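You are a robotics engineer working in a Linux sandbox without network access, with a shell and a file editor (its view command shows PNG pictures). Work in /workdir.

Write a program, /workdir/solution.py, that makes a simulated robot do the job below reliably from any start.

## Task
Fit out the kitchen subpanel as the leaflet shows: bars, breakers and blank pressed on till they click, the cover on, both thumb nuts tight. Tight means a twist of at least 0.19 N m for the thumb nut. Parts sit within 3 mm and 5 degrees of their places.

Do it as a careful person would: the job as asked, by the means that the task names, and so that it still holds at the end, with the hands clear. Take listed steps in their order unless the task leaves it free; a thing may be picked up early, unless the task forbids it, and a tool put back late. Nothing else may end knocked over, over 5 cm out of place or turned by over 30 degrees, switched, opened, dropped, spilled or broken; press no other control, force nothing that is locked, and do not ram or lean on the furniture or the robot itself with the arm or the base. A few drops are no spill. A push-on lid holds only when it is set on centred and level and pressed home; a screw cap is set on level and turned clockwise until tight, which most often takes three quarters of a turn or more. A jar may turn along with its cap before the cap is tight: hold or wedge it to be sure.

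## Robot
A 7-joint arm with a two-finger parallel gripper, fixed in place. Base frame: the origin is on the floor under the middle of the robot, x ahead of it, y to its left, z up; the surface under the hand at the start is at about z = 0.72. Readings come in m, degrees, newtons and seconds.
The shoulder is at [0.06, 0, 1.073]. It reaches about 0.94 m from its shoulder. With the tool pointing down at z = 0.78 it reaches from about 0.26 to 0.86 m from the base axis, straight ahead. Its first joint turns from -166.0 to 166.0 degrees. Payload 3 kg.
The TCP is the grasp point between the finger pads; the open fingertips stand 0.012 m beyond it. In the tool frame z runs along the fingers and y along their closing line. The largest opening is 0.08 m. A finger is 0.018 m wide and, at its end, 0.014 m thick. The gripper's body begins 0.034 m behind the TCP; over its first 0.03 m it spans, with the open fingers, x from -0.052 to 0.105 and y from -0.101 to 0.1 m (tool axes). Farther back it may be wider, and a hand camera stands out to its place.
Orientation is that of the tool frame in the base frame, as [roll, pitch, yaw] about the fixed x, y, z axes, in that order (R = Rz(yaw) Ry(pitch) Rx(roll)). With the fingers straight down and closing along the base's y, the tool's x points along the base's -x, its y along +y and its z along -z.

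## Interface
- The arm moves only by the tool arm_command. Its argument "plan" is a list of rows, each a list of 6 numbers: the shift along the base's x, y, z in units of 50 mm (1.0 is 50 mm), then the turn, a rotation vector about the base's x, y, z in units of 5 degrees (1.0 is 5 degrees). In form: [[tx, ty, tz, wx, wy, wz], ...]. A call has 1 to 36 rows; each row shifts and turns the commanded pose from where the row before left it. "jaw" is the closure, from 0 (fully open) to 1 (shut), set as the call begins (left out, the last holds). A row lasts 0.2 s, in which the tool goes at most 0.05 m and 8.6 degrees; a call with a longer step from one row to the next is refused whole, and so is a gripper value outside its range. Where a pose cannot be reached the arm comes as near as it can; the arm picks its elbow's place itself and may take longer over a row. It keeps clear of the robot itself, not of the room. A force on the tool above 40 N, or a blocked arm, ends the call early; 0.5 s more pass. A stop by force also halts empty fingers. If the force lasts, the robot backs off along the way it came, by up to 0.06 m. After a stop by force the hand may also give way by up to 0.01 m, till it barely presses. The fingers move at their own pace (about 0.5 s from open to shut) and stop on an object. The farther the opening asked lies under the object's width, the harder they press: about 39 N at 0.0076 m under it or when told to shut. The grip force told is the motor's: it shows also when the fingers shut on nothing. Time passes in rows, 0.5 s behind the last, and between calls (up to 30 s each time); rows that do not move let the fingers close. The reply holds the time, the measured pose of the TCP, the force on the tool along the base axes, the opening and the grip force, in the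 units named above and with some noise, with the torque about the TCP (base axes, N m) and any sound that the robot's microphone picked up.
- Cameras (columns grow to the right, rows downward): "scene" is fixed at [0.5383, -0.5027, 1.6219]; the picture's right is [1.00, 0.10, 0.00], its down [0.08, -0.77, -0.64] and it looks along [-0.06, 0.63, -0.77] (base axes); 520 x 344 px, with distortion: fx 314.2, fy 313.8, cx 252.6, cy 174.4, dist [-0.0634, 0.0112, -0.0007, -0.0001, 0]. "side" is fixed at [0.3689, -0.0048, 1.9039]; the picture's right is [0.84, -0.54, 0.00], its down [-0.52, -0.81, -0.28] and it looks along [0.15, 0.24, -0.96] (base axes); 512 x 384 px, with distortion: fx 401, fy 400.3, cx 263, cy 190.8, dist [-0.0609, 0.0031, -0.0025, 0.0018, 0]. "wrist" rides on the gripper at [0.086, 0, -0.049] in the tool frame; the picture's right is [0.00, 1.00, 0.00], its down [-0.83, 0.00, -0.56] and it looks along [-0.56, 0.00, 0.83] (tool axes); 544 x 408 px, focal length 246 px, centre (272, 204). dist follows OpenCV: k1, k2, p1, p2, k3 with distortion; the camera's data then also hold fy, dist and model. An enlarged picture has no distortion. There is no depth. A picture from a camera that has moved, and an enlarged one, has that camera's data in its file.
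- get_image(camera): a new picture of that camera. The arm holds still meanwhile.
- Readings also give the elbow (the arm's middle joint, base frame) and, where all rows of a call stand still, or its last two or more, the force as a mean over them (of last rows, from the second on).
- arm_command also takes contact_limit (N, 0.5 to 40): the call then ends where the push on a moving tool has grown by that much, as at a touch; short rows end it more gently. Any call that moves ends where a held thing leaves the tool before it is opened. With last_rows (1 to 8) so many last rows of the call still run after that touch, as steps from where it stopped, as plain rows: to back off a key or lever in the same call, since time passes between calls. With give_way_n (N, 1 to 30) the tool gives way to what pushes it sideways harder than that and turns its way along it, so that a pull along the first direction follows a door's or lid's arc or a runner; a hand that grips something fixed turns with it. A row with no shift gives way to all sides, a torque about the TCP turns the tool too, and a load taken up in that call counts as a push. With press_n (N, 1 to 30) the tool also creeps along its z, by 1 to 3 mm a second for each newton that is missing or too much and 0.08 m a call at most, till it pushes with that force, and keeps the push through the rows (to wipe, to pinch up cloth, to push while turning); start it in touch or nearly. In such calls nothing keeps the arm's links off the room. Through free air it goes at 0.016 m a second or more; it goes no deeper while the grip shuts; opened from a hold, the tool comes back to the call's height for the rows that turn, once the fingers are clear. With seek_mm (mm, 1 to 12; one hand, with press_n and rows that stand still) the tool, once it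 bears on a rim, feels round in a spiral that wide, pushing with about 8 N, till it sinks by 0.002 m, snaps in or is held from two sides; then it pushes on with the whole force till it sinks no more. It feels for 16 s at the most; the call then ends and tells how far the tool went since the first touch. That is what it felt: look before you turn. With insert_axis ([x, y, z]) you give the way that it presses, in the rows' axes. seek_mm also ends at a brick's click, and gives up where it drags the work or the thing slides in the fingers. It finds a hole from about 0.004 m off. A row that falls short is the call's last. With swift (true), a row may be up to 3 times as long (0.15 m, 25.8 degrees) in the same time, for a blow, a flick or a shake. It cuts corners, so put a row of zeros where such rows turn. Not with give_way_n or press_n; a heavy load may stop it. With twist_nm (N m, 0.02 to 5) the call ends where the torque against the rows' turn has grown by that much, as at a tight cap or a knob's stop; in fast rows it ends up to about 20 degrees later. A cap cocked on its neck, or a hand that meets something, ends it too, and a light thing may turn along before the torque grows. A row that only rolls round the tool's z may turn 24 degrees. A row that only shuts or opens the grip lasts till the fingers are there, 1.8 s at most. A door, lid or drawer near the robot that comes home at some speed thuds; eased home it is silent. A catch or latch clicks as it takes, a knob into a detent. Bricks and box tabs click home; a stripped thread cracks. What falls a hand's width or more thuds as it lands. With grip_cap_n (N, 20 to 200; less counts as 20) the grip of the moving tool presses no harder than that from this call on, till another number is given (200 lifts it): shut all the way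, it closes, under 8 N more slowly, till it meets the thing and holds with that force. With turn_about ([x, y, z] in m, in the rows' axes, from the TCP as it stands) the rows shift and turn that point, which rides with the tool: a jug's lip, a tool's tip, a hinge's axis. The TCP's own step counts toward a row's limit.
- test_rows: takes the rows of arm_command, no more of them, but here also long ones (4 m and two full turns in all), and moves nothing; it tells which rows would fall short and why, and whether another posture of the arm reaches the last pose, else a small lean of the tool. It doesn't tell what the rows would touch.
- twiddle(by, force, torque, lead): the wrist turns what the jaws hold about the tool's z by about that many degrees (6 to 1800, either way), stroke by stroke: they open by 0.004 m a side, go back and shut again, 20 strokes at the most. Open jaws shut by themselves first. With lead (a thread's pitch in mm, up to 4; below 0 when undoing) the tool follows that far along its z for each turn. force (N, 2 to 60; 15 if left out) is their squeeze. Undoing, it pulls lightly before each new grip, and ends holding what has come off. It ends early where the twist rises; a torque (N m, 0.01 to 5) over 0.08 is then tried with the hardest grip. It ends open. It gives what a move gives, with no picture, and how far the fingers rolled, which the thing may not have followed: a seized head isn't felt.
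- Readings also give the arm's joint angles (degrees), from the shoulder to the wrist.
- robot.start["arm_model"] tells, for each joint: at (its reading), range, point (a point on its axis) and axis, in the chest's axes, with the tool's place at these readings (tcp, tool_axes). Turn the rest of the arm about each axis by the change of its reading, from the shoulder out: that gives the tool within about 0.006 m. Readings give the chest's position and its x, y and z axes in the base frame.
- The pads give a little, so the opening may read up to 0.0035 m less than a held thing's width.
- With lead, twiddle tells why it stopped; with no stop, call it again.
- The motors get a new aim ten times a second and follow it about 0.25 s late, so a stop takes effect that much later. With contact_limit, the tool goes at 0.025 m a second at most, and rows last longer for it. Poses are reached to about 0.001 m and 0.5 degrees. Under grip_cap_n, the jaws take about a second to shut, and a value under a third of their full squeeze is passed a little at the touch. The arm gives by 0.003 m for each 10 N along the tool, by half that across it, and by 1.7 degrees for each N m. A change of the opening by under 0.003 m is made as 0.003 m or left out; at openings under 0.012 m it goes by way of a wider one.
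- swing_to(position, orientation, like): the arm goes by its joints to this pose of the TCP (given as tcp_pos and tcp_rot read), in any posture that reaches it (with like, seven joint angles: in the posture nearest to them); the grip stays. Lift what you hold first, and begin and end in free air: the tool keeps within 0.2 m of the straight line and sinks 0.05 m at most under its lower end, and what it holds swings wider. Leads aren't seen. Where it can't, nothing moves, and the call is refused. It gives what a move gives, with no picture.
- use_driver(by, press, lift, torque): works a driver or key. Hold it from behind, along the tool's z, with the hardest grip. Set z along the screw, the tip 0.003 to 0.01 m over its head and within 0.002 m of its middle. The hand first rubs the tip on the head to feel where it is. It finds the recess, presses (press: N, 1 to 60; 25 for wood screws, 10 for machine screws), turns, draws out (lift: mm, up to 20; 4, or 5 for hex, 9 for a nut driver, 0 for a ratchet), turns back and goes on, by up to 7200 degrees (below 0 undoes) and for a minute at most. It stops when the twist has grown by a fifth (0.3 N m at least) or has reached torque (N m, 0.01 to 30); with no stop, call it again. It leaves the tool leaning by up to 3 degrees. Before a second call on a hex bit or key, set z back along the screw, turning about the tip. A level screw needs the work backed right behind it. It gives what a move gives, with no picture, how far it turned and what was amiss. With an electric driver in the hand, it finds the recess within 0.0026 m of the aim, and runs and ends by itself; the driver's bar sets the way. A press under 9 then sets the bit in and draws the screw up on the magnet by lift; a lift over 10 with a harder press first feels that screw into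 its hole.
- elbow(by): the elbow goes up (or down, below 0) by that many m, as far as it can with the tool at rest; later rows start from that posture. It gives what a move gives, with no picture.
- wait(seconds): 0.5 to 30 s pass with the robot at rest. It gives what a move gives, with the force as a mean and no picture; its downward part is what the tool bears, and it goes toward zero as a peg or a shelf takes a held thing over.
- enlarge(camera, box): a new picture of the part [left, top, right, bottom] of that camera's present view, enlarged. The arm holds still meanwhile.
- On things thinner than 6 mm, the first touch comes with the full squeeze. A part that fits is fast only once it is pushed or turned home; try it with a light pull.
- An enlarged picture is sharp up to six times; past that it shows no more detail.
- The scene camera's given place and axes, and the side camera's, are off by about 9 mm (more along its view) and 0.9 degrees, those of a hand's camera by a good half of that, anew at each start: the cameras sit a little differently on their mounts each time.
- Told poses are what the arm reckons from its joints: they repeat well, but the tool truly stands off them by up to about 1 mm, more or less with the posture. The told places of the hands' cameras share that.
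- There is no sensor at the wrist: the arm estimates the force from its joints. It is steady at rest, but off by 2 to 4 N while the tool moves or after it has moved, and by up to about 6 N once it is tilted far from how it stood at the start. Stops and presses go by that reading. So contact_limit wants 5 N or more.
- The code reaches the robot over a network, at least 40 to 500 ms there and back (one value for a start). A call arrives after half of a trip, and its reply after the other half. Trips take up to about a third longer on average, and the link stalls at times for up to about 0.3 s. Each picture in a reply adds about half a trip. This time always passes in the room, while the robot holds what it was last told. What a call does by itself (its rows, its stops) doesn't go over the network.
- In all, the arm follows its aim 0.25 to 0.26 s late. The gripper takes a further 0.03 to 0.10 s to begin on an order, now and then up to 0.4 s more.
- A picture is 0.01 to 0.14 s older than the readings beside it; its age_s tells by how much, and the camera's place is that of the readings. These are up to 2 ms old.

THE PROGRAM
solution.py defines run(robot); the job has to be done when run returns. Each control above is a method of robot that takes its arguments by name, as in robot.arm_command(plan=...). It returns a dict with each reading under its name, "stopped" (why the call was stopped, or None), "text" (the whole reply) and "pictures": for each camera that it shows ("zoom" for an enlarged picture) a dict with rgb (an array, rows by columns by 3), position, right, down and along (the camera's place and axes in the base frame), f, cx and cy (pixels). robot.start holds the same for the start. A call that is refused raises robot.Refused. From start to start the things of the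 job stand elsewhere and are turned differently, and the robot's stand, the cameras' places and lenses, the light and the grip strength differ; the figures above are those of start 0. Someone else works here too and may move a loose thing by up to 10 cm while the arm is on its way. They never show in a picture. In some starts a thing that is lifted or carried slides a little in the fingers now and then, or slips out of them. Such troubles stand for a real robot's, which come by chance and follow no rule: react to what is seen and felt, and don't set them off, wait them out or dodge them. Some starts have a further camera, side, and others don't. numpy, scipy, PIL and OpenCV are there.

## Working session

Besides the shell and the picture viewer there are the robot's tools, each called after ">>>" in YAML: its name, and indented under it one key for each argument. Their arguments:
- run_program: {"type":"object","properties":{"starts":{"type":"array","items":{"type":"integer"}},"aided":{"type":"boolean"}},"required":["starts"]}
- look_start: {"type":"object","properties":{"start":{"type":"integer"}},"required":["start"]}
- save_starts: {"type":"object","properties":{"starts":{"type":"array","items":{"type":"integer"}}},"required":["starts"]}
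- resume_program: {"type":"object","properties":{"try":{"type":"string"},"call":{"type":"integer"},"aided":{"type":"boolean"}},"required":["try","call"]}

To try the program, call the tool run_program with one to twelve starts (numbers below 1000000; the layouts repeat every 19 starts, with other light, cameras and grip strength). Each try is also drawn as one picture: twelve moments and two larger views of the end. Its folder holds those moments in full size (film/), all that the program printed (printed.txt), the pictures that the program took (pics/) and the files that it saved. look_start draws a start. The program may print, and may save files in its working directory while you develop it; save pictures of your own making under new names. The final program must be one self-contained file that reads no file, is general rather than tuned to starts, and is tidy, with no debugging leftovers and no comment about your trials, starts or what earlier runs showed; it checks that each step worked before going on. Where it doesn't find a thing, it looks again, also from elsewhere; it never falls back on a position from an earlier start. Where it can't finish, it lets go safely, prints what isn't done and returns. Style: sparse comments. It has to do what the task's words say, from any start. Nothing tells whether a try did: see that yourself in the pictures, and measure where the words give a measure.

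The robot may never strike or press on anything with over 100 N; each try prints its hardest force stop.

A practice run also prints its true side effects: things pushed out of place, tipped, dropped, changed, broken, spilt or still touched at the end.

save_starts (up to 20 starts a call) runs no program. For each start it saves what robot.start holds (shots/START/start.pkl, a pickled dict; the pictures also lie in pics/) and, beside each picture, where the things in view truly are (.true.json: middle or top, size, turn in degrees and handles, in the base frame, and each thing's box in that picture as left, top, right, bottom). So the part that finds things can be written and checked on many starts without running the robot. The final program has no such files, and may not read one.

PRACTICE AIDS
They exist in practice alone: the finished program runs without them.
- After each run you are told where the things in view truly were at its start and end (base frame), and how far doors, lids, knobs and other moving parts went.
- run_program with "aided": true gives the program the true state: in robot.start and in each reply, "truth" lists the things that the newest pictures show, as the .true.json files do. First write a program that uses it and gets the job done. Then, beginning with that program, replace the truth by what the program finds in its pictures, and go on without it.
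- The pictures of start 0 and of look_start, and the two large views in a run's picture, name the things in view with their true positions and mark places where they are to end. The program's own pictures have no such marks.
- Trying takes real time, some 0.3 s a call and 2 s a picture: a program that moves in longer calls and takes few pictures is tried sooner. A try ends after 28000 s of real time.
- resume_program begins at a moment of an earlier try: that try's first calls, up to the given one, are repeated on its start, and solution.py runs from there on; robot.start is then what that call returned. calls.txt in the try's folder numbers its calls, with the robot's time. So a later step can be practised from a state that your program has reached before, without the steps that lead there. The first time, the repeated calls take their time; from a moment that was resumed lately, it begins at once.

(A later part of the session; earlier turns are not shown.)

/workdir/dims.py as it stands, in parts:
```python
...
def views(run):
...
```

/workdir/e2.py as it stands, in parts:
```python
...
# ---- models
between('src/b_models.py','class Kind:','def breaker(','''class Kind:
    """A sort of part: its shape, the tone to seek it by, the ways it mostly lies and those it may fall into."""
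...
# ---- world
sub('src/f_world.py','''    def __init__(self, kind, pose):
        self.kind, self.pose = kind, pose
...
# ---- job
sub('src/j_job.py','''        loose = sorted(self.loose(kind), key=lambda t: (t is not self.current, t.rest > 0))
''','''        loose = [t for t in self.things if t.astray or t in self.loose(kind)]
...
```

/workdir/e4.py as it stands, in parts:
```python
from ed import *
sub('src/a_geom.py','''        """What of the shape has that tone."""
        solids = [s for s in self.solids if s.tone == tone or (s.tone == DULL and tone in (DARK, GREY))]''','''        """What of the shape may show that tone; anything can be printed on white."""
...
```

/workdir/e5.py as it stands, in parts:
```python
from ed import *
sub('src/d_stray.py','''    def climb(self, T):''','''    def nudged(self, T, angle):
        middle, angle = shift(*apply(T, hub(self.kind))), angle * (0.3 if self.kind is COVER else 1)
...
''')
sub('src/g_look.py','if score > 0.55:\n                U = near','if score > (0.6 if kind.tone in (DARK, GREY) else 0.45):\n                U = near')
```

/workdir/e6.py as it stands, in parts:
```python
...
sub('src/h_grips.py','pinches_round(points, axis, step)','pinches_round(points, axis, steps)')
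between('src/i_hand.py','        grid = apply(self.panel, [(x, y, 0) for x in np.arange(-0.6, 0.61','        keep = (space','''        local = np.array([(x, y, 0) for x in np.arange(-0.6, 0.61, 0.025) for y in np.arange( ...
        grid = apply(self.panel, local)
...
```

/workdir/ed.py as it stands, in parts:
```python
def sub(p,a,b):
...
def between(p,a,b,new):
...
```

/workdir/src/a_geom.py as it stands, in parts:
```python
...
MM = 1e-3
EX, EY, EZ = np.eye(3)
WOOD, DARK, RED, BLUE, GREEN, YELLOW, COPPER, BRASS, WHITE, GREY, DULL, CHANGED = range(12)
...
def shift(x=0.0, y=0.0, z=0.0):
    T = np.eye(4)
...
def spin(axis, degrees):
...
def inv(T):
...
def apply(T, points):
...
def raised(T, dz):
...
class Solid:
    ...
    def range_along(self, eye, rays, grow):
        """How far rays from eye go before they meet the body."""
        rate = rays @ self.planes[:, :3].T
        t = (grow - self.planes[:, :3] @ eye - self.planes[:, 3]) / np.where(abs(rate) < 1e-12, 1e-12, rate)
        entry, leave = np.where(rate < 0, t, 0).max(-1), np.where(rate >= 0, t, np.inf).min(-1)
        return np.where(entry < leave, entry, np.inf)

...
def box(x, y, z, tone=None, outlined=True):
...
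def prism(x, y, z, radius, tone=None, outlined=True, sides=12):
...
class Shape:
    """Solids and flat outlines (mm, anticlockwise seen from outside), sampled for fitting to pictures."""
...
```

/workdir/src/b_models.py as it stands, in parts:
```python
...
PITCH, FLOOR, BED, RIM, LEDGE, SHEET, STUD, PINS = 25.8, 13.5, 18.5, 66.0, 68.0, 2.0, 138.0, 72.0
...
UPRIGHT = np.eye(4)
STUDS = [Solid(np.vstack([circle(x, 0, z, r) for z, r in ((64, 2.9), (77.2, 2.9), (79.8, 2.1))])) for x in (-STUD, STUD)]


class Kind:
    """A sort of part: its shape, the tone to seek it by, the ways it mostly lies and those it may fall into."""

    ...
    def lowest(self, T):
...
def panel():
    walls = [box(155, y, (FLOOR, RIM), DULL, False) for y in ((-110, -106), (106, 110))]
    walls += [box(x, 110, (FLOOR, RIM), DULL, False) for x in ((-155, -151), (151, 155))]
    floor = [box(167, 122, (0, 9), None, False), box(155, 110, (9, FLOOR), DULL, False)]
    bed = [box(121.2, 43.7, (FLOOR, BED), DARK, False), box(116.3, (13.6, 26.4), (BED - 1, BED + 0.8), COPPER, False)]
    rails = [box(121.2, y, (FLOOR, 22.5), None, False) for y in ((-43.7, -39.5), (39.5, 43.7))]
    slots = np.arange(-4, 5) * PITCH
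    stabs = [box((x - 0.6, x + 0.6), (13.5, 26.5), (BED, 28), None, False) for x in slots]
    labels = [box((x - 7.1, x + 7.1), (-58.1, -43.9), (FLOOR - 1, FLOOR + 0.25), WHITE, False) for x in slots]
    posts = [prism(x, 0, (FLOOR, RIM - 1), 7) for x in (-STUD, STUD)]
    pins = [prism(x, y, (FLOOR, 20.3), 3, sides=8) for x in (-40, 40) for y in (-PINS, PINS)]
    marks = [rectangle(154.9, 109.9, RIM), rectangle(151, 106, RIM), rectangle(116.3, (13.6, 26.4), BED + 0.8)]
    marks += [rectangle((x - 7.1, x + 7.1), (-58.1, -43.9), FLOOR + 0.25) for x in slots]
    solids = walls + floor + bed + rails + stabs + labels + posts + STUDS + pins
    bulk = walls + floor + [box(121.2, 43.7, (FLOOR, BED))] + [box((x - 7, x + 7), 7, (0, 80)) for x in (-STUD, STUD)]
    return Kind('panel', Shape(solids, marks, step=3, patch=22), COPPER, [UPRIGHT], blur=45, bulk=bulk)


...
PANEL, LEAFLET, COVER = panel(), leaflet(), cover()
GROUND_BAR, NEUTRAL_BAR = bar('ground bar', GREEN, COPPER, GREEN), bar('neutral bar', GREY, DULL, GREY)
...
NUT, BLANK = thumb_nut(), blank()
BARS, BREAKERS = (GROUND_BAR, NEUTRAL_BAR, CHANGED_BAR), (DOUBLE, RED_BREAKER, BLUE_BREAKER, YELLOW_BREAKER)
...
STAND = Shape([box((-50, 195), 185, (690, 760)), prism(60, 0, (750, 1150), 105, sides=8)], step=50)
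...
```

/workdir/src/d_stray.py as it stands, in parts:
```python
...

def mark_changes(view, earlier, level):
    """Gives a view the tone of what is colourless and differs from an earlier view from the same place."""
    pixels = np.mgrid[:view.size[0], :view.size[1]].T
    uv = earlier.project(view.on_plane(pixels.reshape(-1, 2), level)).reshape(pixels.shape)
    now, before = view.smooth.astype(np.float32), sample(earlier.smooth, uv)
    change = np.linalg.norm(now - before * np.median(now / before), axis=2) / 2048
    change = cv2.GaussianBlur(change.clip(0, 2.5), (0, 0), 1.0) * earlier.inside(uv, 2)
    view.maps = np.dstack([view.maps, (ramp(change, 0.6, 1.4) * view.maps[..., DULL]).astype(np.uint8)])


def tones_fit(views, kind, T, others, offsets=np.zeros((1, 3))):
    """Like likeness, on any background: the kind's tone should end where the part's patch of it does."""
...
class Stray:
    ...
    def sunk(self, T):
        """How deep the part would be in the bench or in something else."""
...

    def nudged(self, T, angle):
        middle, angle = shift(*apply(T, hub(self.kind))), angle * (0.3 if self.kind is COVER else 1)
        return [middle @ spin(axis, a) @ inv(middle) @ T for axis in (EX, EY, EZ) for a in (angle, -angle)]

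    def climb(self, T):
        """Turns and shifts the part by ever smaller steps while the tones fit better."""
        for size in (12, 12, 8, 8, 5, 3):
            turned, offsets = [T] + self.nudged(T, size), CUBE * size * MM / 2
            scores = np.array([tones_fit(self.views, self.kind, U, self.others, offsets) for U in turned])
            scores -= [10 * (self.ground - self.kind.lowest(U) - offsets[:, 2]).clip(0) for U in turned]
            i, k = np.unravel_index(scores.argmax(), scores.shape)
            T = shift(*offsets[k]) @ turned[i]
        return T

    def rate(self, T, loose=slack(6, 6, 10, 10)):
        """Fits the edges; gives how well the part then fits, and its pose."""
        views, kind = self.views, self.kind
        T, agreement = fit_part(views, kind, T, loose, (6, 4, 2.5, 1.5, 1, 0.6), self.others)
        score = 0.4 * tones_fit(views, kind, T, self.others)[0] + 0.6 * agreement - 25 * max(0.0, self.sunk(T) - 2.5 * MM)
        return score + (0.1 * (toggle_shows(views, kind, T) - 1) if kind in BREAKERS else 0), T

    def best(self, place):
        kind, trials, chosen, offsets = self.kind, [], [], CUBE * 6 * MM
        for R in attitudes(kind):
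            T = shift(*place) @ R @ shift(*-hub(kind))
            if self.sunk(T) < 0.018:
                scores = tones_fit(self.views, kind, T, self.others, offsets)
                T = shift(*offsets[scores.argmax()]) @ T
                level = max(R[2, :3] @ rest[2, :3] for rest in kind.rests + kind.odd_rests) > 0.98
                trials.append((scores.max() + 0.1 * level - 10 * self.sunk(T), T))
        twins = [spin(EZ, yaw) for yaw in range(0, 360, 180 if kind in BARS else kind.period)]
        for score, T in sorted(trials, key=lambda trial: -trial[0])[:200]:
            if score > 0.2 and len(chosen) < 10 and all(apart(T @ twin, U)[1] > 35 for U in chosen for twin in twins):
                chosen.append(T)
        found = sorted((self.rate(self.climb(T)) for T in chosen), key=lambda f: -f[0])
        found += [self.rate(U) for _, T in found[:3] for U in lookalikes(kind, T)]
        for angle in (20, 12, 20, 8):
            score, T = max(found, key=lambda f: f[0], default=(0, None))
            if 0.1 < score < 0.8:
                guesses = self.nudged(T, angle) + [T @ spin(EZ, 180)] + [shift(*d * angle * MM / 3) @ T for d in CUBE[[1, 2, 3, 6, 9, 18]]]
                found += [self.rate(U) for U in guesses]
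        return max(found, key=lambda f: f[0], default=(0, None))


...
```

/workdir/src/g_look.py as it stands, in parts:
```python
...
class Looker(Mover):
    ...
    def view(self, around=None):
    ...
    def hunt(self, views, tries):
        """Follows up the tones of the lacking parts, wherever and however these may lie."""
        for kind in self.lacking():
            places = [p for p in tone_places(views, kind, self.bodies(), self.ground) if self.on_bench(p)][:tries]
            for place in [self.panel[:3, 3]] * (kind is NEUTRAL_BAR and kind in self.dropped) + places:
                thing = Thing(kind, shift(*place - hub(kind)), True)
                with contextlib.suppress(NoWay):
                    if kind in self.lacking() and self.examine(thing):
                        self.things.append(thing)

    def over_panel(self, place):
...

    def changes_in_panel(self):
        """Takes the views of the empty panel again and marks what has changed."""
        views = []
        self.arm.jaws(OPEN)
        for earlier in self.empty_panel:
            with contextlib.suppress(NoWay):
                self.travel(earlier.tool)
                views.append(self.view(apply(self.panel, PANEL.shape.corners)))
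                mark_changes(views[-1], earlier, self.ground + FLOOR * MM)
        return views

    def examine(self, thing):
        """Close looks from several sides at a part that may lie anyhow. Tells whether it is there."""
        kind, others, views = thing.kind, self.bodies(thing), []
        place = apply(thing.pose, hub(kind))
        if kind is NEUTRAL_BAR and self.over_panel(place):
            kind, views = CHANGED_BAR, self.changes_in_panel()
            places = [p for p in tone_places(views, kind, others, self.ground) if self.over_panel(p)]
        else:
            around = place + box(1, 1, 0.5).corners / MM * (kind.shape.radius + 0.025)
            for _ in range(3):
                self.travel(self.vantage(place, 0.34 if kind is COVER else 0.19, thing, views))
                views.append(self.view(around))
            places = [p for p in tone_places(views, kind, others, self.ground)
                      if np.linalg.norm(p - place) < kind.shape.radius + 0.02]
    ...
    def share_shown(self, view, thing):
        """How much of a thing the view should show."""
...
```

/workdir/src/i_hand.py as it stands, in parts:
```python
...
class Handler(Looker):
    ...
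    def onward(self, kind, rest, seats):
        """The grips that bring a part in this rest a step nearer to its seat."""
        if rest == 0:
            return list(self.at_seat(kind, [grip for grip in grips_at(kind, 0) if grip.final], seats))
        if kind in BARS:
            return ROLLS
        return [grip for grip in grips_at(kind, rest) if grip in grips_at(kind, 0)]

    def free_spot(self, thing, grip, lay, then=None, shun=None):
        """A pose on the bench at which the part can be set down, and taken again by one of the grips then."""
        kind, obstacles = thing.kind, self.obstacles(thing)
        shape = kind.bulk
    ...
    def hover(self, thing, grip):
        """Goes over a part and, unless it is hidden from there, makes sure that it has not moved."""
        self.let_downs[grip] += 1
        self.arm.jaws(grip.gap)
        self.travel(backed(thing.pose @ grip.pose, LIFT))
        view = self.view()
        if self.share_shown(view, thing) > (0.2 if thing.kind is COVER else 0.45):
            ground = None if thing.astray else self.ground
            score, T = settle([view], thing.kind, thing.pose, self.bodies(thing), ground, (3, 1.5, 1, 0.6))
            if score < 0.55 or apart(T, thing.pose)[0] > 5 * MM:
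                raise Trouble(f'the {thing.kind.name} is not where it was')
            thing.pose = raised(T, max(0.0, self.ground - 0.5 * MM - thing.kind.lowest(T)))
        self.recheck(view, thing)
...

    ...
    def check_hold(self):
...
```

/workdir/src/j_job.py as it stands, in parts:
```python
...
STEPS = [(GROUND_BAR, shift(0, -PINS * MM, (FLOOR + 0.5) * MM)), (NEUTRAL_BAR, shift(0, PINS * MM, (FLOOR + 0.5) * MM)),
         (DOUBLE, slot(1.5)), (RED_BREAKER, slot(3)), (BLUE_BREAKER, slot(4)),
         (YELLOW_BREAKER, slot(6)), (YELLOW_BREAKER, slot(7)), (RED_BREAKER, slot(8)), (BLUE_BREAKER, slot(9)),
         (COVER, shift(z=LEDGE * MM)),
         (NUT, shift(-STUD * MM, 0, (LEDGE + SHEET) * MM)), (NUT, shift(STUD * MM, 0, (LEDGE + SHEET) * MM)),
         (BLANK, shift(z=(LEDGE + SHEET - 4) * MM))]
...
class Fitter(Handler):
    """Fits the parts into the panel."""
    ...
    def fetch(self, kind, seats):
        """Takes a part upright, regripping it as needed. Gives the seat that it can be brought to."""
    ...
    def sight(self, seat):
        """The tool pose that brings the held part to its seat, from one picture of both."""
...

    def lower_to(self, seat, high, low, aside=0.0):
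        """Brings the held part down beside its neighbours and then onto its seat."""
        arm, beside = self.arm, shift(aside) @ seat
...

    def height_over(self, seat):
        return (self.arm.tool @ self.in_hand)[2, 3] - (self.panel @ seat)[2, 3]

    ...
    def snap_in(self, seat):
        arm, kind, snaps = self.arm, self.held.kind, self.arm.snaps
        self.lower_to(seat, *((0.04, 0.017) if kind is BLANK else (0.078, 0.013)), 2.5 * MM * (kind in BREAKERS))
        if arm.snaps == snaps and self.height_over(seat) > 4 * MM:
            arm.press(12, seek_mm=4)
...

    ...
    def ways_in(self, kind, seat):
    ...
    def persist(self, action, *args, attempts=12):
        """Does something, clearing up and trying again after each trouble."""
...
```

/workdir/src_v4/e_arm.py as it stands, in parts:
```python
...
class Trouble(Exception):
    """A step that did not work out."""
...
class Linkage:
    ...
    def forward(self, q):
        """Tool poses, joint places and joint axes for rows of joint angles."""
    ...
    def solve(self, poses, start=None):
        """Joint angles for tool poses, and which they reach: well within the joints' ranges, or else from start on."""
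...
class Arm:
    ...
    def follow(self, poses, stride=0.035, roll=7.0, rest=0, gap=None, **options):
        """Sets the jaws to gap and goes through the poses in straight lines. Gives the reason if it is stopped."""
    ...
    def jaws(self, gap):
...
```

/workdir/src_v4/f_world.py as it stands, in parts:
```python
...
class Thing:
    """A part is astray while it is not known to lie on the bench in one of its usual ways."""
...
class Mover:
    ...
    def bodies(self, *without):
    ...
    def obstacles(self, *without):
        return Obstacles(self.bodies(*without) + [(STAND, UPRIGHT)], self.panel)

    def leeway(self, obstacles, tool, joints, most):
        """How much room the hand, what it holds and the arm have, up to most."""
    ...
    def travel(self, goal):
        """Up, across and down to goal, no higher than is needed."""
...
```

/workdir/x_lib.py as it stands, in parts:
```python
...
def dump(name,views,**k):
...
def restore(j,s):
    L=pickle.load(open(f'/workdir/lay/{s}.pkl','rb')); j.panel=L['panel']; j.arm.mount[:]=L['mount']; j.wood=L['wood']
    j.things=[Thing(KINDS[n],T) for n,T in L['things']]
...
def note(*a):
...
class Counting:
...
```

```bash
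cd /workdir; rm -rf src_v5; cp -r src src_v5; cat > /tmp/e.py <<'E'
import sys; sys.path.insert(0,'/workdir')
from ed import *
sub('src/a_geom.py',"""        t = (grow - self.planes[:, :3] @ eye - self.planes[:, 3]) /""","""        t = (grow - eye @ self.planes[:, :3].T - self.planes[:, 3]) /""")
sub('src/b_models.py',"""    rails = [box(121.2, y, (FLOOR, 22.5), None, False) for y in ((-43.7, -39.5), (39.5, 43.7))]
    slots = np.arange(-4, 5) * PITCH
    stabs = [box((x - 0.6, x + 0.6), (13.5, 26.5), (BED, 28), None, False) for x in slots]
""","""    rails = [box(121.2, y, (FLOOR, 22.5), None, False) for y in ((-43.7, -39.5), (39.5, 43.7))]
""")
sub('src/b_models.py',"for x in slots]\n    posts","for x in SLOTS]\n    posts")
sub('src/b_models.py',"""    pins = [prism(x, y, (FLOOR, 20.3), 3, sides=8) for x in (-40, 40) for y in (-PINS, PINS)]\n""","")
sub('src/b_models.py',"FLOOR + 0.25) for x in slots]","FLOOR + 0.25) for x in SLOTS]")
sub('src/b_models.py',"rails + stabs + labels + posts + STUDS + pins","rails + labels + posts + STUDS + PRONGS.solids")
sub('src/b_models.py',"bulk = walls + floor + [box(121.2, 43.7, (FLOOR, BED))] + [box","bulk = walls + floor + bed + rails + [box")
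sub('src/b_models.py',"""(79.8, 2.1))])) for x in (-STUD, STUD)]
""","""(79.8, 2.1))])) for x in (-STUD, STUD)]
SLOTS = np.arange(-4, 5) * PITCH
PRONGS = Shape([box((x - 0.6, x + 0.6), (13.5, 26.5), (BED, 28), None, False) for x in SLOTS]
               + [prism(x, y, (FLOOR, 20.3), 3, sides=8) for x in (-40, 40) for y in (-PINS, PINS)])
""")
sub('src/f_world.py',"self.bodies(*without) + [(STAND, UPRIGHT)]","self.bodies(*without) + [(STAND, UPRIGHT), (PRONGS, self.panel)]")
sub('src/d_stray.py','''    def nudged(self''','''    def fall(self, T, head_start=5 * MM):
        """How far the part would have to come down to rest on something."""
        points = apply(T, self.kind.shape.cloud) + head_start * EZ
        ranges, middle = [points[:, 2] - self.ground], apply(T, self.kind.shape.centre)
        for shape, U in self.others:
            if np.linalg.norm((apply(U, shape.centre) - middle)[:2]) < shape.radius + self.kind.shape.radius:
                local = apply(inv(U), points)
                ranges += [solid.range_along(local, -U[2:3, :3], 0.0) for solid in shape.solids]
        ranges = np.concatenate(ranges)
        return ranges[ranges != 0].min() - head_start

    def nudged(self''')
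sub('src/d_stray.py',"""            scores -= [10 * (self.ground - self.kind.lowest(U) - offsets[:, 2]).clip(0) for U in turned]""",
"""            scores -= [10 * abs(self.fall(U, 0.012) + offsets[:, 2]).clip(0, 0.015) for U in turned]""")
sub('src/d_stray.py',"""        score = 0.4 * tones_fit(views, kind, T, self.others)[0] + 0.6 * agreement - 25 * max(0.0, self.sunk(T) - 2.5 * MM)
""","""        score = 0.4 * tones_fit(views, kind, T, self.others)[0] + 0.6 * agreement
        score -= 25 * (max(0.0, self.sunk(T) - 2.5 * MM) + np.clip(abs(self.fall(T)) - 2 * MM, 0, 6 * MM))
""")
sub('src/d_stray.py',"""            if self.sunk(T) < 0.018:
                scores = tones_fit(self.views, kind, T, self.others, offsets)
""","""            fall = self.fall(T, 0.02)
            T = raised(T, -fall * (abs(fall) < 0.016))
            if self.sunk(T) < 0.018:
                scores = tones_fit(self.views, kind, T, self.others, offsets) - 10 * abs(offsets[:, 2]) - 0.1 * (abs(fall) > 0.016)
""")
between('src/j_job.py','    def lower_to(','    def height_over(','''    def lower_to(self, seat, high, low, aside=UPRIGHT):
        """Brings the held part down where there is room beside its seat, and then onto it."""
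        arm, beside = self.arm, aside @ seat
        self.travel(raised(self.panel @ beside @ inv(self.in_hand), high))
        goal = self.sight(beside)
        path = [raised(goal, high), raised(goal, low)]
        if self.held.kind in BARS:
            path.append(raised(self.local @ seat @ inv(self.in_hand), low))
        if arm.follow(path, contact_limit=8):
            raise Trouble(f'the {self.held.kind.name} met something over its place')
        goal = self.sight(seat)
        arm.follow([raised(goal, low)], rest=1)
        arm.follow([raised(goal, -4 * MM)], stride=0.0015, contact_limit=6)
        self.check_hold()

''')
sub('src/j_job.py',"""        self.lower_to(seat, *((0.04, 0.017) if kind is BLANK else (0.078, 0.013)), 2.5 * MM * (kind in BREAKERS))
""","""        if kind in BARS:
            self.lower_to(seat, 0.078, 0.019, shift(y=-13 * MM - seat[1, 3]))
        elif kind in BREAKERS:
            self.lower_to(seat, 0.078, 0.013, shift(2.5 * MM))
        else:
            self.lower_to(seat, 0.04, 0.017)
""")
sub('src/g_look.py',"kind is NEUTRAL_BAR and self.over_panel(place)","kind in BARS and self.over_panel(place)")
sub('src/g_look.py',"(kind is NEUTRAL_BAR and kind in self.dropped)","(kind in BARS and kind in self.dropped)")
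sub('src/g_look.py',"    def changes_in_panel(self):","    def changes_in_panel(self, kind):")
sub('src/g_look.py',"mark_changes(views[-1], earlier, self.ground + FLOOR * MM)","mark_changes(views[-1], earlier, self.ground + FLOOR * MM, kind is NEUTRAL_BAR)")
sub('src/g_look.py',"self.changes_in_panel()","self.changes_in_panel(kind)")
sub('src/d_stray.py',"def mark_changes(view, earlier, level):","def mark_changes(view, earlier, level, dull):")
sub('src/d_stray.py',"* view.maps[..., DULL])","* (view.maps[..., DULL] if dull else 255))")
sub('src/i_hand.py',"if self.share_shown(view, thing) > (0.2 if thing.kind is COVER else 0.45):","boxed_in = thing.kind in BARS and self.over_panel(thing.centre)\n        if self.share_shown(view, thing) > (0.2 if thing.kind is COVER else 0.45) and not boxed_in:")
E
python3 /tmp/e.py; cat > x_col.py <<'E'

def collect(j):
    a=j.arm; rng=np.random.default_rng(int(abs(j.panel[:2,3]).sum()*1e6)+SEED)
    for kind,seat in STEPS[:2]:
        def go():
            s=j.fetch(kind,j.ways_in(kind,seat)); goal=j.panel@s@inv(j.in_hand)
            mode=rng.choice(['bed','side','off','low'],p=[.3,.2,.35,.15]); dy=-.013-seat[1,3]; R=j.panel[:3,:3]
            T=raised(shift(*R@[0,dy,0])@goal,.078); d=np.zeros(3)
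            if mode=='off':
                for _ in range(20):
                    d=np.array([rng.uniform(-.09,.09),rng.uniform(-.03,.04),.02]); U=shift(*R@d)@T@spin(EZ,rng.uniform(-40,40)); q,ok=j.linkage.solve(U)
                    if ok[0] and j.leeway(j.obstacles(),U,j.linkage.forward(q)[1][0],.012)>=.012: T=U; break
            j.travel(T)
            if mode in('side','low'):
                f=rng.uniform(.2,.9) if mode=='side' else 0
                a.follow([raised(T,-.059),raised(shift(*R@[0,dy*f,0])@goal,.019)],contact_limit=8)
            j.check_hold(); note('INJECT',kind.name,mode,(d*1e3).round(),f'n{a.robot.n}')
            a.jaws(j.width+.0045); a.follow([raised(a.aim,.012),raised(a.aim,.09)],rest=1); t=j.held; j.held=None; j.things.remove(t)
        j.persist(go)
        n=a.robot.n; V=j.changes_in_panel(kind)
        dump('col_'+kind.name[:3],V,panel=j.panel,mount=a.mount,wood=j.wood)
        if kind is GROUND_BAR: dump('col_empty',j.empty_panel); j.empty_panel=V; j.things.append(Thing(kind,raised(j.panel,-.3))); j.things[-1].fitted=True
def run(robot):
    j=Fitter(Counting(robot)); j.persist(j.get_bearings); collect(j)
SEED=1
E
./build.sh src/z_run.py x_lib.py x_trace.py x_col.py; grep -n "agreement" x_trace.py | head -3; cat devvis.py | head -20
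```

```text
2433 solution.py
4:trace(Handler,'set_down',lambda j,r,s:f'tilt {np.degrees(np.arccos(-j.arm.tool[2,2])):.0f} ag {getattr(j,"agreement",0):.2f} inhand {tw(j.in_hand@j.grip.pose)}')
6:trace(Fitter,'sight',lambda j,r,s:f'hand {j.agreement:.2f} {tw(j.in_hand@j.grip.pose)} panel {j.panel_agreement:.2f} {tw(inv(j.panel)@j.local)[[0,1,5]]}')
for f in sorted(__import__('glob').glob('/workdir/src/[a-y]_*.py')): exec(compile(open(f).read(),f,'exec'))
import pickle,glob,json,time
from mont import mont
def load(run,mount=None):
    mount=np.eye(4) if mount is None else mount
    return [View(l['pic'],frame(Rotation.from_euler('xyz',l['tcp_rot'],degrees=True).as_matrix(),l['tcp_pos']),l['gap'],mount) for l in pickle.load(open(f'runs/{run}/log.pkl','rb'))]
def startview(s):
    d=pickle.load(open(f'shots/{s}/start.pkl','rb')); return View(d['pictures']['wrist'],frame(Rotation.from_euler('xyz',d['tcp_rot'],degrees=True).as_matrix(),d['tcp_pos']),0.08,np.eye(4))
PAL=np.array([[90,70,40],[0,0,0],[255,0,0],[0,80,255],[0,220,0],[255,255,0],[255,120,0],[255,0,255],[255,255,255],[140,140,140]],np.uint8)
def tonepic(v):
    m=v.maps[...,:10]/255*[.8,1,1,1,1,1.02,1,1,1.05,.9]; o=PAL[m.argmax(2)]; o[m.max(2)<0.4]=(0,160,160); return o[:,:,::-1].copy()
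def draw(v,items,s=2):
    im=cv2.resize(v.rgb.astype(np.uint8)[:,:,::-1],None,fx=s,fy=s,interpolation=cv2.INTER_CUBIC)
    for sh,T in items:
        e=Edges(v,sh,T,[])
        if len(e.index)<3: continue
        for p in v.project(apply(T,sh.points[e.index])): cv2.circle(im,tuple(((p+0.5)*s*8-4).astype(int)),5,(255,255,0),-1,cv2.LINE_AA,3)
    return im
def tw(T): return (untwist(T)*[1e3,1e3,1e3,57.3,57.3,57.3]).round(2)
np.set_printoptions(suppress=True,linewidth=160,precision=4)
```

>>> run_program:
  starts: [8,9,10,11,12,14,15,16,17,18]

```text
start 8: the program ran to its end; ended at 309 s after 186 calls; force stops 0; side effects: none; picture: runs/034_start8/film.png
truly, at the start (base frame, m): subpanel cover middle [0.769, 0.061, 0.737], turned 27.0 degrees; neutral bar middle [0.294, 0.776, 0.728], turned 11.0 degrees; ground bar middle [0.207, 0.564, 0.728], turned 70.0 degrees; double breaker middle [0.327, 0.501, 0.745], turned 74.0 degrees; red breaker middle [0.559, 0.493, 0.732], turned 27.0 degrees; blue breaker middle [0.081, 0.424, 0.732], turned -131.0 degrees; yellow breaker middle [0.056, 0.627, 0.732], turned -23.0 degrees; yellow breaker middle [0.345, 0.631, 0.732], turned -169.0 degrees; red breaker middle [0.264, 0.295, 0.732], turned -24.0 degrees; blue breaker middle [0.256, 0.428, 0.732], turned 51.0 degrees; thumb nut middle [0.655, 0.346, 0.728], turned 7.0 degrees; thumb nut middle [0.184, 0.38, 0.728], turned -76.0 degrees; filler blank middle [0.148, 0.728, 0.732], turned -130.0 degrees
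truly, at the end (base frame, m): subpanel cover middle [0.769, 0.061, 0.737], turned 27.0 degrees; neutral bar middle [0.464, 0.324, 0.767], turned -45.0 degrees; ground bar middle [0.459, 0.319, 0.749], turned 135.0 degrees; double breaker middle [0.327, 0.501, 0.745], turned 74.0 degrees; red breaker middle [0.559, 0.493, 0.732], turned 27.0 degrees; blue breaker middle [0.081, 0.424, 0.732], turned -131.0 degrees; yellow breaker middle [0.056, 0.627, 0.732], turned -23.0 degrees; yellow breaker middle [0.375, 0.578, 0.732], turned -167.0 degrees; red breaker middle [0.264, 0.295, 0.732], turned -24.0 degrees; blue breaker middle [0.256, 0.428, 0.732], turned 51.0 degrees; thumb nut middle [0.655, 0.346, 0.728], turned 7.0 degrees; thumb nut middle [0.184, 0.38, 0.728], turned -76.0 degrees; filler blank middle [0.148, 0.728, 0.732], turned -130.0 degrees; subpanel leaflet middle [0.812, 0.561, 0.853], turned -45.0 degrees

start 9: the program crashed; ended at 367 s after 176 calls; force stops 0; side effects: none; picture: runs/034_start9/film.png
truly, at the start (base frame, m): subpanel cover middle [0.909, 0.026, 0.737], turned 122.0 degrees; neutral bar middle [0.233, 0.43, 0.728], turned -41.0 degrees; ground bar middle [0.307, 0.49, 0.728], turned 71.0 degrees; double breaker middle [0.554, 0.524, 0.745], turned -57.0 degrees; red breaker middle [0.306, 0.635, 0.732], turned -143.0 degrees; blue breaker middle [0.534, 0.684, 0.732], turned 144.0 degrees; yellow breaker middle [0.398, 0.355, 0.732], turned -162.0 degrees; yellow breaker middle [0.461, 0.443, 0.732], turned -101.0 degrees; red breaker middle [0.417, 0.576, 0.732], turned -20.0 degrees; blue breaker middle [0.317, 0.388, 0.754], turned -41.0 degrees; thumb nut middle [0.562, 0.113, 0.728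], turned 138.0 degrees; thumb nut middle [0.43, 0.209, 0.728], turned 118.0 degrees; filler blank middle [0.389, 0.715, 0.732], turned 136.0 degrees
truly, at the end (base frame, m): subpanel cover middle [0.909, 0.026, 0.737], turned 122.0 degrees; neutral bar middle [0.242, 0.44, 0.73], turned -43.0 degrees; ground bar middle [0.564, 0.211, 0.747], turned -45.0 degrees; double breaker middle [0.554, 0.524, 0.745], turned -57.0 degrees; red breaker middle [0.306, 0.635, 0.732], turned -143.0 degrees; blue breaker middle [0.534, 0.684, 0.732], turned 144.0 degrees; yellow breaker middle [0.398, 0.355, 0.732], turned -162.0 degrees; yellow breaker middle [0.461, 0.443, 0.732], turned -101.0 degrees; red breaker middle [0.417, 0.576, 0.732], turned -20.0 degrees; blue breaker middle [0.317, 0.388, 0.754], turned -41.0 degrees; thumb nut middle [0.562, 0.113, 0.728], turned 138.0 degrees; thumb nut middle [0.43, 0.209, 0.728], turned 118.0 degrees; filler blank middle [0.389, 0.715, 0.732], turned 136.0 degrees
Trouble: there is no place to look from.
Trouble: there is no place to look from.
Trouble: there is no place to look from.
Trouble: there is no place to look from.
Trouble: there is no place to look from.
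Trouble: there is no place to look from.
Trouble: there is no place to look from.
Trouble: there is no place to look from.
Trouble: there is no place to look from.
Trouble: there is no place to look from.
Trouble: there is no place to look from.
Trouble: there is no place to look from.
Traceback (most recent call last):
  File "solution.py", line 2432, in run
    j=Fitter(Counting(robot)); j.persist(j.get_bearings); collect(j)
                                                          ~~~~~~~^^^
  File "solution.py", line 2427, in collect
    j.persist(go)
    ~~~~~~~~~^^^^
  File "solution.py", line 2407, in persist
    return _persist(j,act,*a,**k)
  File "solution.py", line 2316, in persist
    raise Trouble(last)
<run_path>.Trouble: there is no place to look from

start 10: the program ran to its end; ended at 267 s after 166 calls; force stops 0; side effects: none; picture: runs/034_start10/film.png
truly, at the start (base frame, m): subpanel cover middle [0.678, 0.116, 0.737], turned -141.0 degrees; neutral bar middle [-0.062, 0.589, 0.728], turned -166.0 degrees; ground bar middle [0.05, 0.539, 0.73], turned 34.0 degrees; double breaker middle [0.506, 0.515, 0.745], turned 78.0 degrees; red breaker middle [0.291, 0.501, 0.754], turned -61.0 degrees; blue breaker middle [0.199, 0.506, 0.732], turned 160.0 degrees; yellow breaker middle [0.332, 0.675, 0.732], turned 38.0 degrees; yellow breaker middle [0.087, 0.718, 0.732], turned -80.0 degrees; red breaker middle [0.114, 0.445, 0.754], turned -41.0 degrees; blue breaker middle [0.17, 0.403, 0.732], turned 161.0 degrees; thumb nut middle [0.255, 0.231, 0.728], turned 11.0 degrees; thumb nut middle [0.363, 0.175, 0.728], turned 123.0 degrees; filler blank middle [0.216, 0.626, 0.732], turned 93.0 degrees
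truly, at the end (base frame, m): subpanel cover middle [0.678, 0.116, 0.737], turned -141.0 degrees; neutral bar middle [0.395, 0.324, 0.772], turned 135.0 degrees; ground bar middle [0.394, 0.323, 0.751], turned -45.0 degrees; double breaker middle [0.506, 0.515, 0.745], turned 78.0 degrees; red breaker middle [0.291, 0.501, 0.754], turned -61.0 degrees; blue breaker middle [0.199, 0.506, 0.732], turned 160.0 degrees; yellow breaker middle [0.332, 0.675, 0.732], turned 38.0 degrees; yellow breaker middle [0.087, 0.718, 0.732], turned -80.0 degrees; red breaker middle [0.114, 0.445, 0.754], turned -41.0 degrees; blue breaker middle [0.17, 0.403, 0.732], turned 161.0 degrees; thumb nut middle [0.255, 0.231, 0.728], turned 11.0 degrees; thumb nut middle [0.363, 0.175, 0.728], turned 123.0 degrees; filler blank middle [0.216, 0.626, 0.732], turned 93.0 degrees; subpanel leaflet middle [0.647, 0.642, 0.853], turned -49.0 degrees

start 11: the program ran to its end; ended at 284 s after 162 calls; force stops 0; side effects: none; picture: runs/034_start11/film.png
truly, at the start (base frame, m): subpanel cover middle [0.777, 0.106, 0.737], turned 102.0 degrees; neutral bar middle [0.257, 0.717, 0.73], turned 49.0 degrees; ground bar middle [0.04, 0.645, 0.728], turned -68.0 degrees; double breaker middle [0.435, 0.536, 0.745], turned -109.0 degrees; red breaker middle [0.094, 0.74, 0.732], turned -28.0 degrees; blue breaker middle [-0.078, 0.618, 0.732], turned 172.0 degrees; yellow breaker middle [0.201, 0.473, 0.732], turned -17.0 degrees; yellow breaker middle [0.0, 0.514, 0.732], turned -12.0 degrees; red breaker middle [0.307, 0.617, 0.732], turned -55.0 degrees; blue breaker middle [0.127, 0.566, 0.732], turned 151.0 degrees; thumb nut middle [0.089, 0.486, 0.728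], turned -150.0 degrees; thumb nut middle [0.22, 0.289, 0.728], turned -61.0 degrees; filler blank middle [0.316, 0.82, 0.732], turned -130.0 degrees
truly, at the end (base frame, m): subpanel cover middle [0.777, 0.106, 0.737], turned 102.0 degrees; neutral bar middle [0.418, 0.347, 0.761], turned -44.0 degrees; ground bar middle [0.362, 0.292, 0.745], turned -45.0 degrees; double breaker middle [0.435, 0.536, 0.745], turned -109.0 degrees; red breaker middle [0.094, 0.74, 0.732], turned -28.0 degrees; blue breaker middle [-0.078, 0.618, 0.732], turned 172.0 degrees; yellow breaker middle [0.201, 0.473, 0.732], turned -17.0 degrees; yellow breaker middle [0.0, 0.514, 0.732], turned -12.0 degrees; red breaker middle [0.307, 0.617, 0.732], turned -55.0 degrees; blue breaker middle [0.127, 0.566, 0.732], turned 151.0 degrees; thumb nut middle [0.089, 0.486, 0.728], turned -150.0 degrees; thumb nut middle [0.22, 0.289, 0.728], turned -61.0 degrees; filler blank middle [0.316, 0.82, 0.732], turned -130.0 degrees; subpanel leaflet middle [0.581, 0.627, 0.853], turned -41.0 degrees
Trouble: the neutral bar is not where it was.

start 12: the program ran to its end; ended at 326 s after 196 calls; force stops 0; side effects: none; picture: runs/034_start12/film.png
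truly, at the start (base frame, m): subpanel cover middle [0.747, 0.124, 0.737], turned 128.0 degrees; neutral bar middle [0.445, 0.632, 0.728], turned 83.0 degrees; ground bar middle [0.248, 0.613, 0.728], turned -48.0 degrees; double breaker middle [0.343, 0.513, 0.745], turned 139.0 degrees; red breaker middle [0.547, 0.489, 0.732], turned 72.0 degrees; blue breaker middle [0.135, 0.584, 0.732], turned 75.0 degrees; yellow breaker middle [0.204, 0.384, 0.732], turned 150.0 degrees; yellow breaker middle [0.173, 0.752, 0.732], turned -108.0 degrees; red breaker middle [0.009, 0.622, 0.732], turned -126.0 degrees; blue breaker middle [0.215, 0.473, 0.732], turned -25.0 degrees; thumb nut middle [0.397, 0.181, 0.728], turned -16.0 degrees; thumb nut middle [0.277, 0.298, 0.728], turned 139.0 degrees; filler blank middle [0.425, 0.755, 0.732], turned -155.0 degrees
truly, at the end (base frame, m): subpanel cover middle [0.747, 0.124, 0.737], turned 128.0 degrees; neutral bar middle [0.416, 0.303, 0.745], turned 131.0 degrees; ground bar middle [0.47, 0.323, 0.749], turned -37.0 degrees; double breaker middle [0.343, 0.513, 0.745], turned 139.0 degrees; red breaker middle [0.547, 0.489, 0.732], turned 72.0 degrees; blue breaker middle [0.135, 0.584, 0.732], turned 75.0 degrees; yellow breaker middle [0.204, 0.384, 0.732], turned 150.0 degrees; yellow breaker middle [0.173, 0.752, 0.732], turned -108.0 degrees; red breaker middle [0.009, 0.622, 0.732], turned -126.0 degrees; blue breaker middle [0.215, 0.473, 0.732], turned -25.0 degrees; thumb nut middle [0.397, 0.181, 0.728], turned -16.0 degrees; thumb nut middle [0.277, 0.298, 0.728], turned 139.0 degrees; filler blank middle [0.425, 0.755, 0.732], turned -155.0 degrees; subpanel leaflet middle [0.736, 0.596, 0.853],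 turned -43.0 degrees

start 14: the program ran to its end; ended at 272 s after 164 calls; force stops 0; side effects: none; picture: runs/034_start14/film.png
truly, at the start (base frame, m): subpanel cover middle [0.202, -0.522, 0.737], turned -168.0 degrees; neutral bar middle [0.891, -0.021, 0.728], turned 164.0 degrees; ground bar middle [0.589, 0.094, 0.728], turned -135.0 degrees; double breaker middle [0.402, -0.11, 0.745], turned -21.0 degrees; red breaker middle [0.705, 0.147, 0.732], turned 169.0 degrees; blue breaker middle [0.73, -0.263, 0.732], turned 136.0 degrees; yellow breaker middle [0.737, -0.007, 0.732], turned 48.0 degrees; yellow breaker middle [0.668, -0.109, 0.732], turned 15.0 degrees; red breaker middle [0.819, 0.096, 0.732], turned -157.0 degrees; blue breaker middle [0.458, 0.007, 0.732], turned 119.0 degrees; thumb nut middle [0.275, -0.248, 0.728], turned -99.0 degrees; thumb nut middle [0.547, -0.08, 0.728], turned -144.0 degrees; filler blank middle [0.596, 0.02, 0.732], turned -52.0 degrees
truly, at the end (base frame, m): subpanel cover middle [0.202, -0.522, 0.737], turned -168.0 degrees; neutral bar middle [0.465, -0.253, 0.772], turned -135.0 degrees; ground bar middle [0.464, -0.256, 0.751], turned -140.0 degrees; double breaker middle [0.402, -0.11, 0.745], turned -21.0 degrees; red breaker middle [0.705, 0.147, 0.732], turned 169.0 degrees; blue breaker middle [0.73, -0.263, 0.732], turned 136.0 degrees; yellow breaker middle [0.737, -0.007, 0.732], turned 48.0 degrees; yellow breaker middle [0.668, -0.109, 0.732], turned 15.0 degrees; red breaker middle [0.819, 0.096, 0.732], turned -157.0 degrees; blue breaker middle [0.458, 0.007, 0.732], turned 119.0 degrees; thumb nut middle [0.275, -0.248, 0.728], turned -99.0 degrees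; thumb nut middle [0.547, -0.08, 0.728], turned -144.0 degrees; filler blank middle [0.596, 0.02, 0.732], turned -52.0 degrees; subpanel leaflet middle [0.817, -0.464, 0.853], turned -137.0 degrees

start 15: the program ran to its end; ended at 430 s after 212 calls; force stops 0; side effects: none; picture: runs/034_start15/film.png
truly, at the start (base frame, m): subpanel cover middle [0.509, -0.239, 0.737], turned -165.0 degrees; neutral bar middle [0.507, 0.554, 0.728], turned -102.0 degrees; ground bar middle [0.405, 0.474, 0.728], turned 97.0 degrees; double breaker middle [0.764, 0.244, 0.745], turned 23.0 degrees; red breaker middle [0.689, 0.507, 0.732], turned -43.0 degrees; blue breaker middle [0.485, 0.315, 0.732], turned 112.0 degrees; yellow breaker middle [0.416, 0.611, 0.732], turned 168.0 degrees; yellow breaker middle [0.473, 0.425, 0.732], turned 4.0 degrees; red breaker middle [0.646, 0.303, 0.732], turned -85.0 degrees; blue breaker middle [0.321, 0.405, 0.732], turned -157.0 degrees; thumb nut middle [0.374, 0.239, 0.728], turned 72.0 degrees; thumb nut middle [0.385, 0.129, 0.728], turned -74.0 degrees; filler blank middle [0.617, 0.389, 0.732], turned -146.0 degrees
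truly, at the end (base frame, m): subpanel cover middle [0.509, -0.239, 0.737], turned -165.0 degrees; neutral bar middle [0.507, 0.099, 0.751], turned -90.0 degrees; ground bar middle [0.549, 0.074, 0.761], turned 115.0 degrees; double breaker middle [0.764, 0.244, 0.745], turned 23.0 degrees; red breaker middle [0.689, 0.507, 0.732], turned -43.0 degrees; blue breaker middle [0.485, 0.315, 0.732], turned 112.0 degrees; yellow breaker middle [0.416, 0.611, 0.732], turned 168.0 degrees; yellow breaker middle [0.473, 0.425, 0.732], turned 4.0 degrees; red breaker middle [0.646, 0.303, 0.732], turned -85.0 degrees; blue breaker middle [0.321, 0.405, 0.732], turned -157.0 degrees; thumb nut middle [0.374, 0.239, 0.728], turned 72.0 degrees; thumb nut middle [0.385, 0.129, 0.728], turned -74.0 degrees; filler blank middle [0.617, 0.389, 0.732], turned -146.0 degrees; subpanel leaflet middle [0.923, 0.094, 0.853], turned -89.0 degrees
Trouble: the neutral bar is not where it was.
Trouble: the neutral bar is not where it was.

start 16: the program ran to its end; ended at 340 s after 198 calls; force stops 0; side effects: none; picture: runs/034_start16/film.png
truly, at the start (base frame, m): subpanel cover middle [0.586, 0.213, 0.737], turned 40.0 degrees; neutral bar middle [0.21, 0.692, 0.728], turned 114.0 degrees; ground bar middle [0.136, 0.823, 0.728], turned 50.0 degrees; double breaker middle [0.307, 0.784, 0.745], turned 61.0 degrees; red breaker middle [0.365, 0.643, 0.732], turned 141.0 degrees; blue breaker middle [-0.025, 0.465, 0.732], turned -126.0 degrees; yellow breaker middle [0.1, 0.389, 0.732], turned -8.0 degrees; yellow breaker middle [0.116, 0.637, 0.732], turned 30.0 degrees; red breaker middle [-0.082, 0.634, 0.732], turned 178.0 degrees; blue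 breaker middle [0.056, 0.534, 0.732], turned -85.0 degrees; thumb nut middle [0.333, 0.173, 0.728], turned -70.0 degrees; thumb nut middle [0.207, 0.318, 0.728], turned -35.0 degrees; filler blank middle [0.022, 0.728, 0.732], turned -78.0 degrees
truly, at the end (base frame, m): subpanel cover middle [0.586, 0.213, 0.737], turned 40.0 degrees; neutral bar middle [0.227, 0.407, 0.745], turned 114.0 degrees; ground bar middle [0.407, 0.331, 0.758], turned -86.0 degrees; double breaker middle [0.307, 0.784, 0.745], turned 61.0 degrees; red breaker middle [0.365, 0.643, 0.732], turned 141.0 degrees; blue breaker middle [-0.025, 0.465, 0.732], turned -126.0 degrees; yellow breaker middle [0.1, 0.389, 0.732], turned -8.0 degrees; yellow breaker middle [0.116, 0.637, 0.732], turned 30.0 degrees; red breaker middle [-0.082, 0.634, 0.732], turned 178.0 degrees; blue breaker middle [0.056, 0.534, 0.732], turned -85.0 degrees; thumb nut middle [0.333, 0.173, 0.728], turned -70.0 degrees; thumb nut middle [0.207, 0.318, 0.728], turned -35.0 degrees; filler blank middle [0.022, 0.728, 0.732], turned -78.0 degrees; subpanel leaflet middle [0.679, 0.601, 0.853], turned -51.0 degrees
Trouble: the ground bar slipped out.

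start 17: the program ran to its end; ended at 321 s after 167 calls; force stops 0; side effects: none; picture: runs/034_start17/film.png
truly, at the start (base frame, m): subpanel cover middle [0.494, -0.428, 0.737], turned 78.0 degrees; neutral bar middle [0.404, 0.213, 0.728], turned 62.0 degrees; ground bar middle [0.539, 0.44, 0.728], turned 108.0 degrees; double breaker middle [0.845, 0.147, 0.745], turned 5.0 degrees; red breaker middle [0.393, 0.347, 0.732], turned -40.0 degrees; blue breaker middle [0.716, 0.141, 0.732], turned 169.0 degrees; yellow breaker middle [0.383, 0.461, 0.732], turned -100.0 degrees; yellow breaker middle [0.638, 0.159, 0.732], turned -102.0 degrees; red breaker middle [0.636, 0.327, 0.732], turned 147.0 degrees; blue breaker middle [0.36, 0.061, 0.732], turned 3.0 degrees; thumb nut middle [0.368, -0.109, 0.728], turned 64.0 degrees; thumb nut middle [0.335, 0.166, 0.728], turned -101.0 degrees; filler blank middle [0.526, 0.178, 0.732], turned -134.0 degrees
truly, at the end (base frame, m): subpanel cover middle [0.494, -0.428, 0.737], turned 78.0 degrees; neutral bar middle [0.569, -0.033, 0.755], turned 14.0 degrees; ground bar middle [0.502, -0.048, 0.751], turned 94.0 degrees; double breaker middle [0.845, 0.147, 0.745], turned 5.0 degrees; red breaker middle [0.393, 0.347, 0.732], turned -40.0 degrees; blue breaker middle [0.716, 0.141, 0.732], turned 169.0 degrees; yellow breaker middle [0.383, 0.461, 0.732], turned -100.0 degrees; yellow breaker middle [0.638, 0.159, 0.732], turned -102.0 degrees; red breaker middle [0.636, 0.327, 0.732], turned 147.0 degrees; blue breaker middle [0.36, 0.061, 0.732], turned 3.0 degrees; thumb nut middle [0.368, -0.109, 0.728], turned 64.0 degrees; thumb nut middle [0.335, 0.166, 0.728],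 turned -101.0 degrees; filler blank middle [0.526, 0.178, 0.732], turned -134.0 degrees; subpanel leaflet middle [0.852, -0.178, 0.853], turned -85.0 degrees

start 18: the program ran to its end; ended at 299 s after 186 calls; force stops 0; side effects: none; picture: runs/034_start18/film.png
truly, at the start (base frame, m): subpanel cover middle [0.64, -0.371, 0.737], turned -97.0 degrees; neutral bar middle [0.662, 0.521, 0.728], turned 151.0 degrees; ground bar middle [0.403, 0.404, 0.728], turned 0.0 degrees; double breaker middle [0.479, 0.529, 0.745], turned 104.0 degrees; red breaker middle [0.395, 0.319, 0.732], turned 127.0 degrees; blue breaker middle [0.333, 0.072, 0.732], turned -143.0 degrees; yellow breaker middle [0.378, 0.199, 0.732], turned 161.0 degrees; yellow breaker middle [0.678, -0.037, 0.732], turned 159.0 degrees; red breaker middle [0.529, 0.275, 0.732], turned -102.0 degrees; blue breaker middle [0.699, 0.161, 0.732], turned -148.0 degrees; thumb nut middle [0.306, 0.176, 0.728], turned -48.0 degrees; thumb nut middle [0.338, -0.113, 0.728], turned -100.0 degrees; filler blank middle [0.654, 0.34, 0.732], turned -45.0 degrees
truly, at the end (base frame, m): subpanel cover middle [0.64, -0.371, 0.737], turned -97.0 degrees; neutral bar middle [0.522, -0.001, 0.749], turned -93.0 degrees; ground bar middle [0.448, 0.0, 0.747], turned 90.0 degrees; double breaker middle [0.479, 0.529, 0.745], turned 104.0 degrees; red breaker middle [0.395, 0.319, 0.732], turned 127.0 degrees; blue breaker middle [0.333, 0.072, 0.732], turned -143.0 degrees; yellow breaker middle [0.378, 0.199, 0.732], turned 161.0 degrees; yellow breaker middle [0.678, -0.037, 0.732], turned 159.0 degrees; red breaker middle [0.529, 0.275, 0.732], turned -102.0 degrees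; blue breaker middle [0.699, 0.161, 0.732], turned -148.0 degrees; thumb nut middle [0.306, 0.176, 0.728], turned -48.0 degrees; thumb nut middle [0.338, -0.113, 0.728], turned -100.0 degrees; filler blank middle [0.654, 0.34, 0.732], turned -45.0 degrees; subpanel leaflet middle [0.894, 0.095, 0.853], turned -87.0 degrees
```

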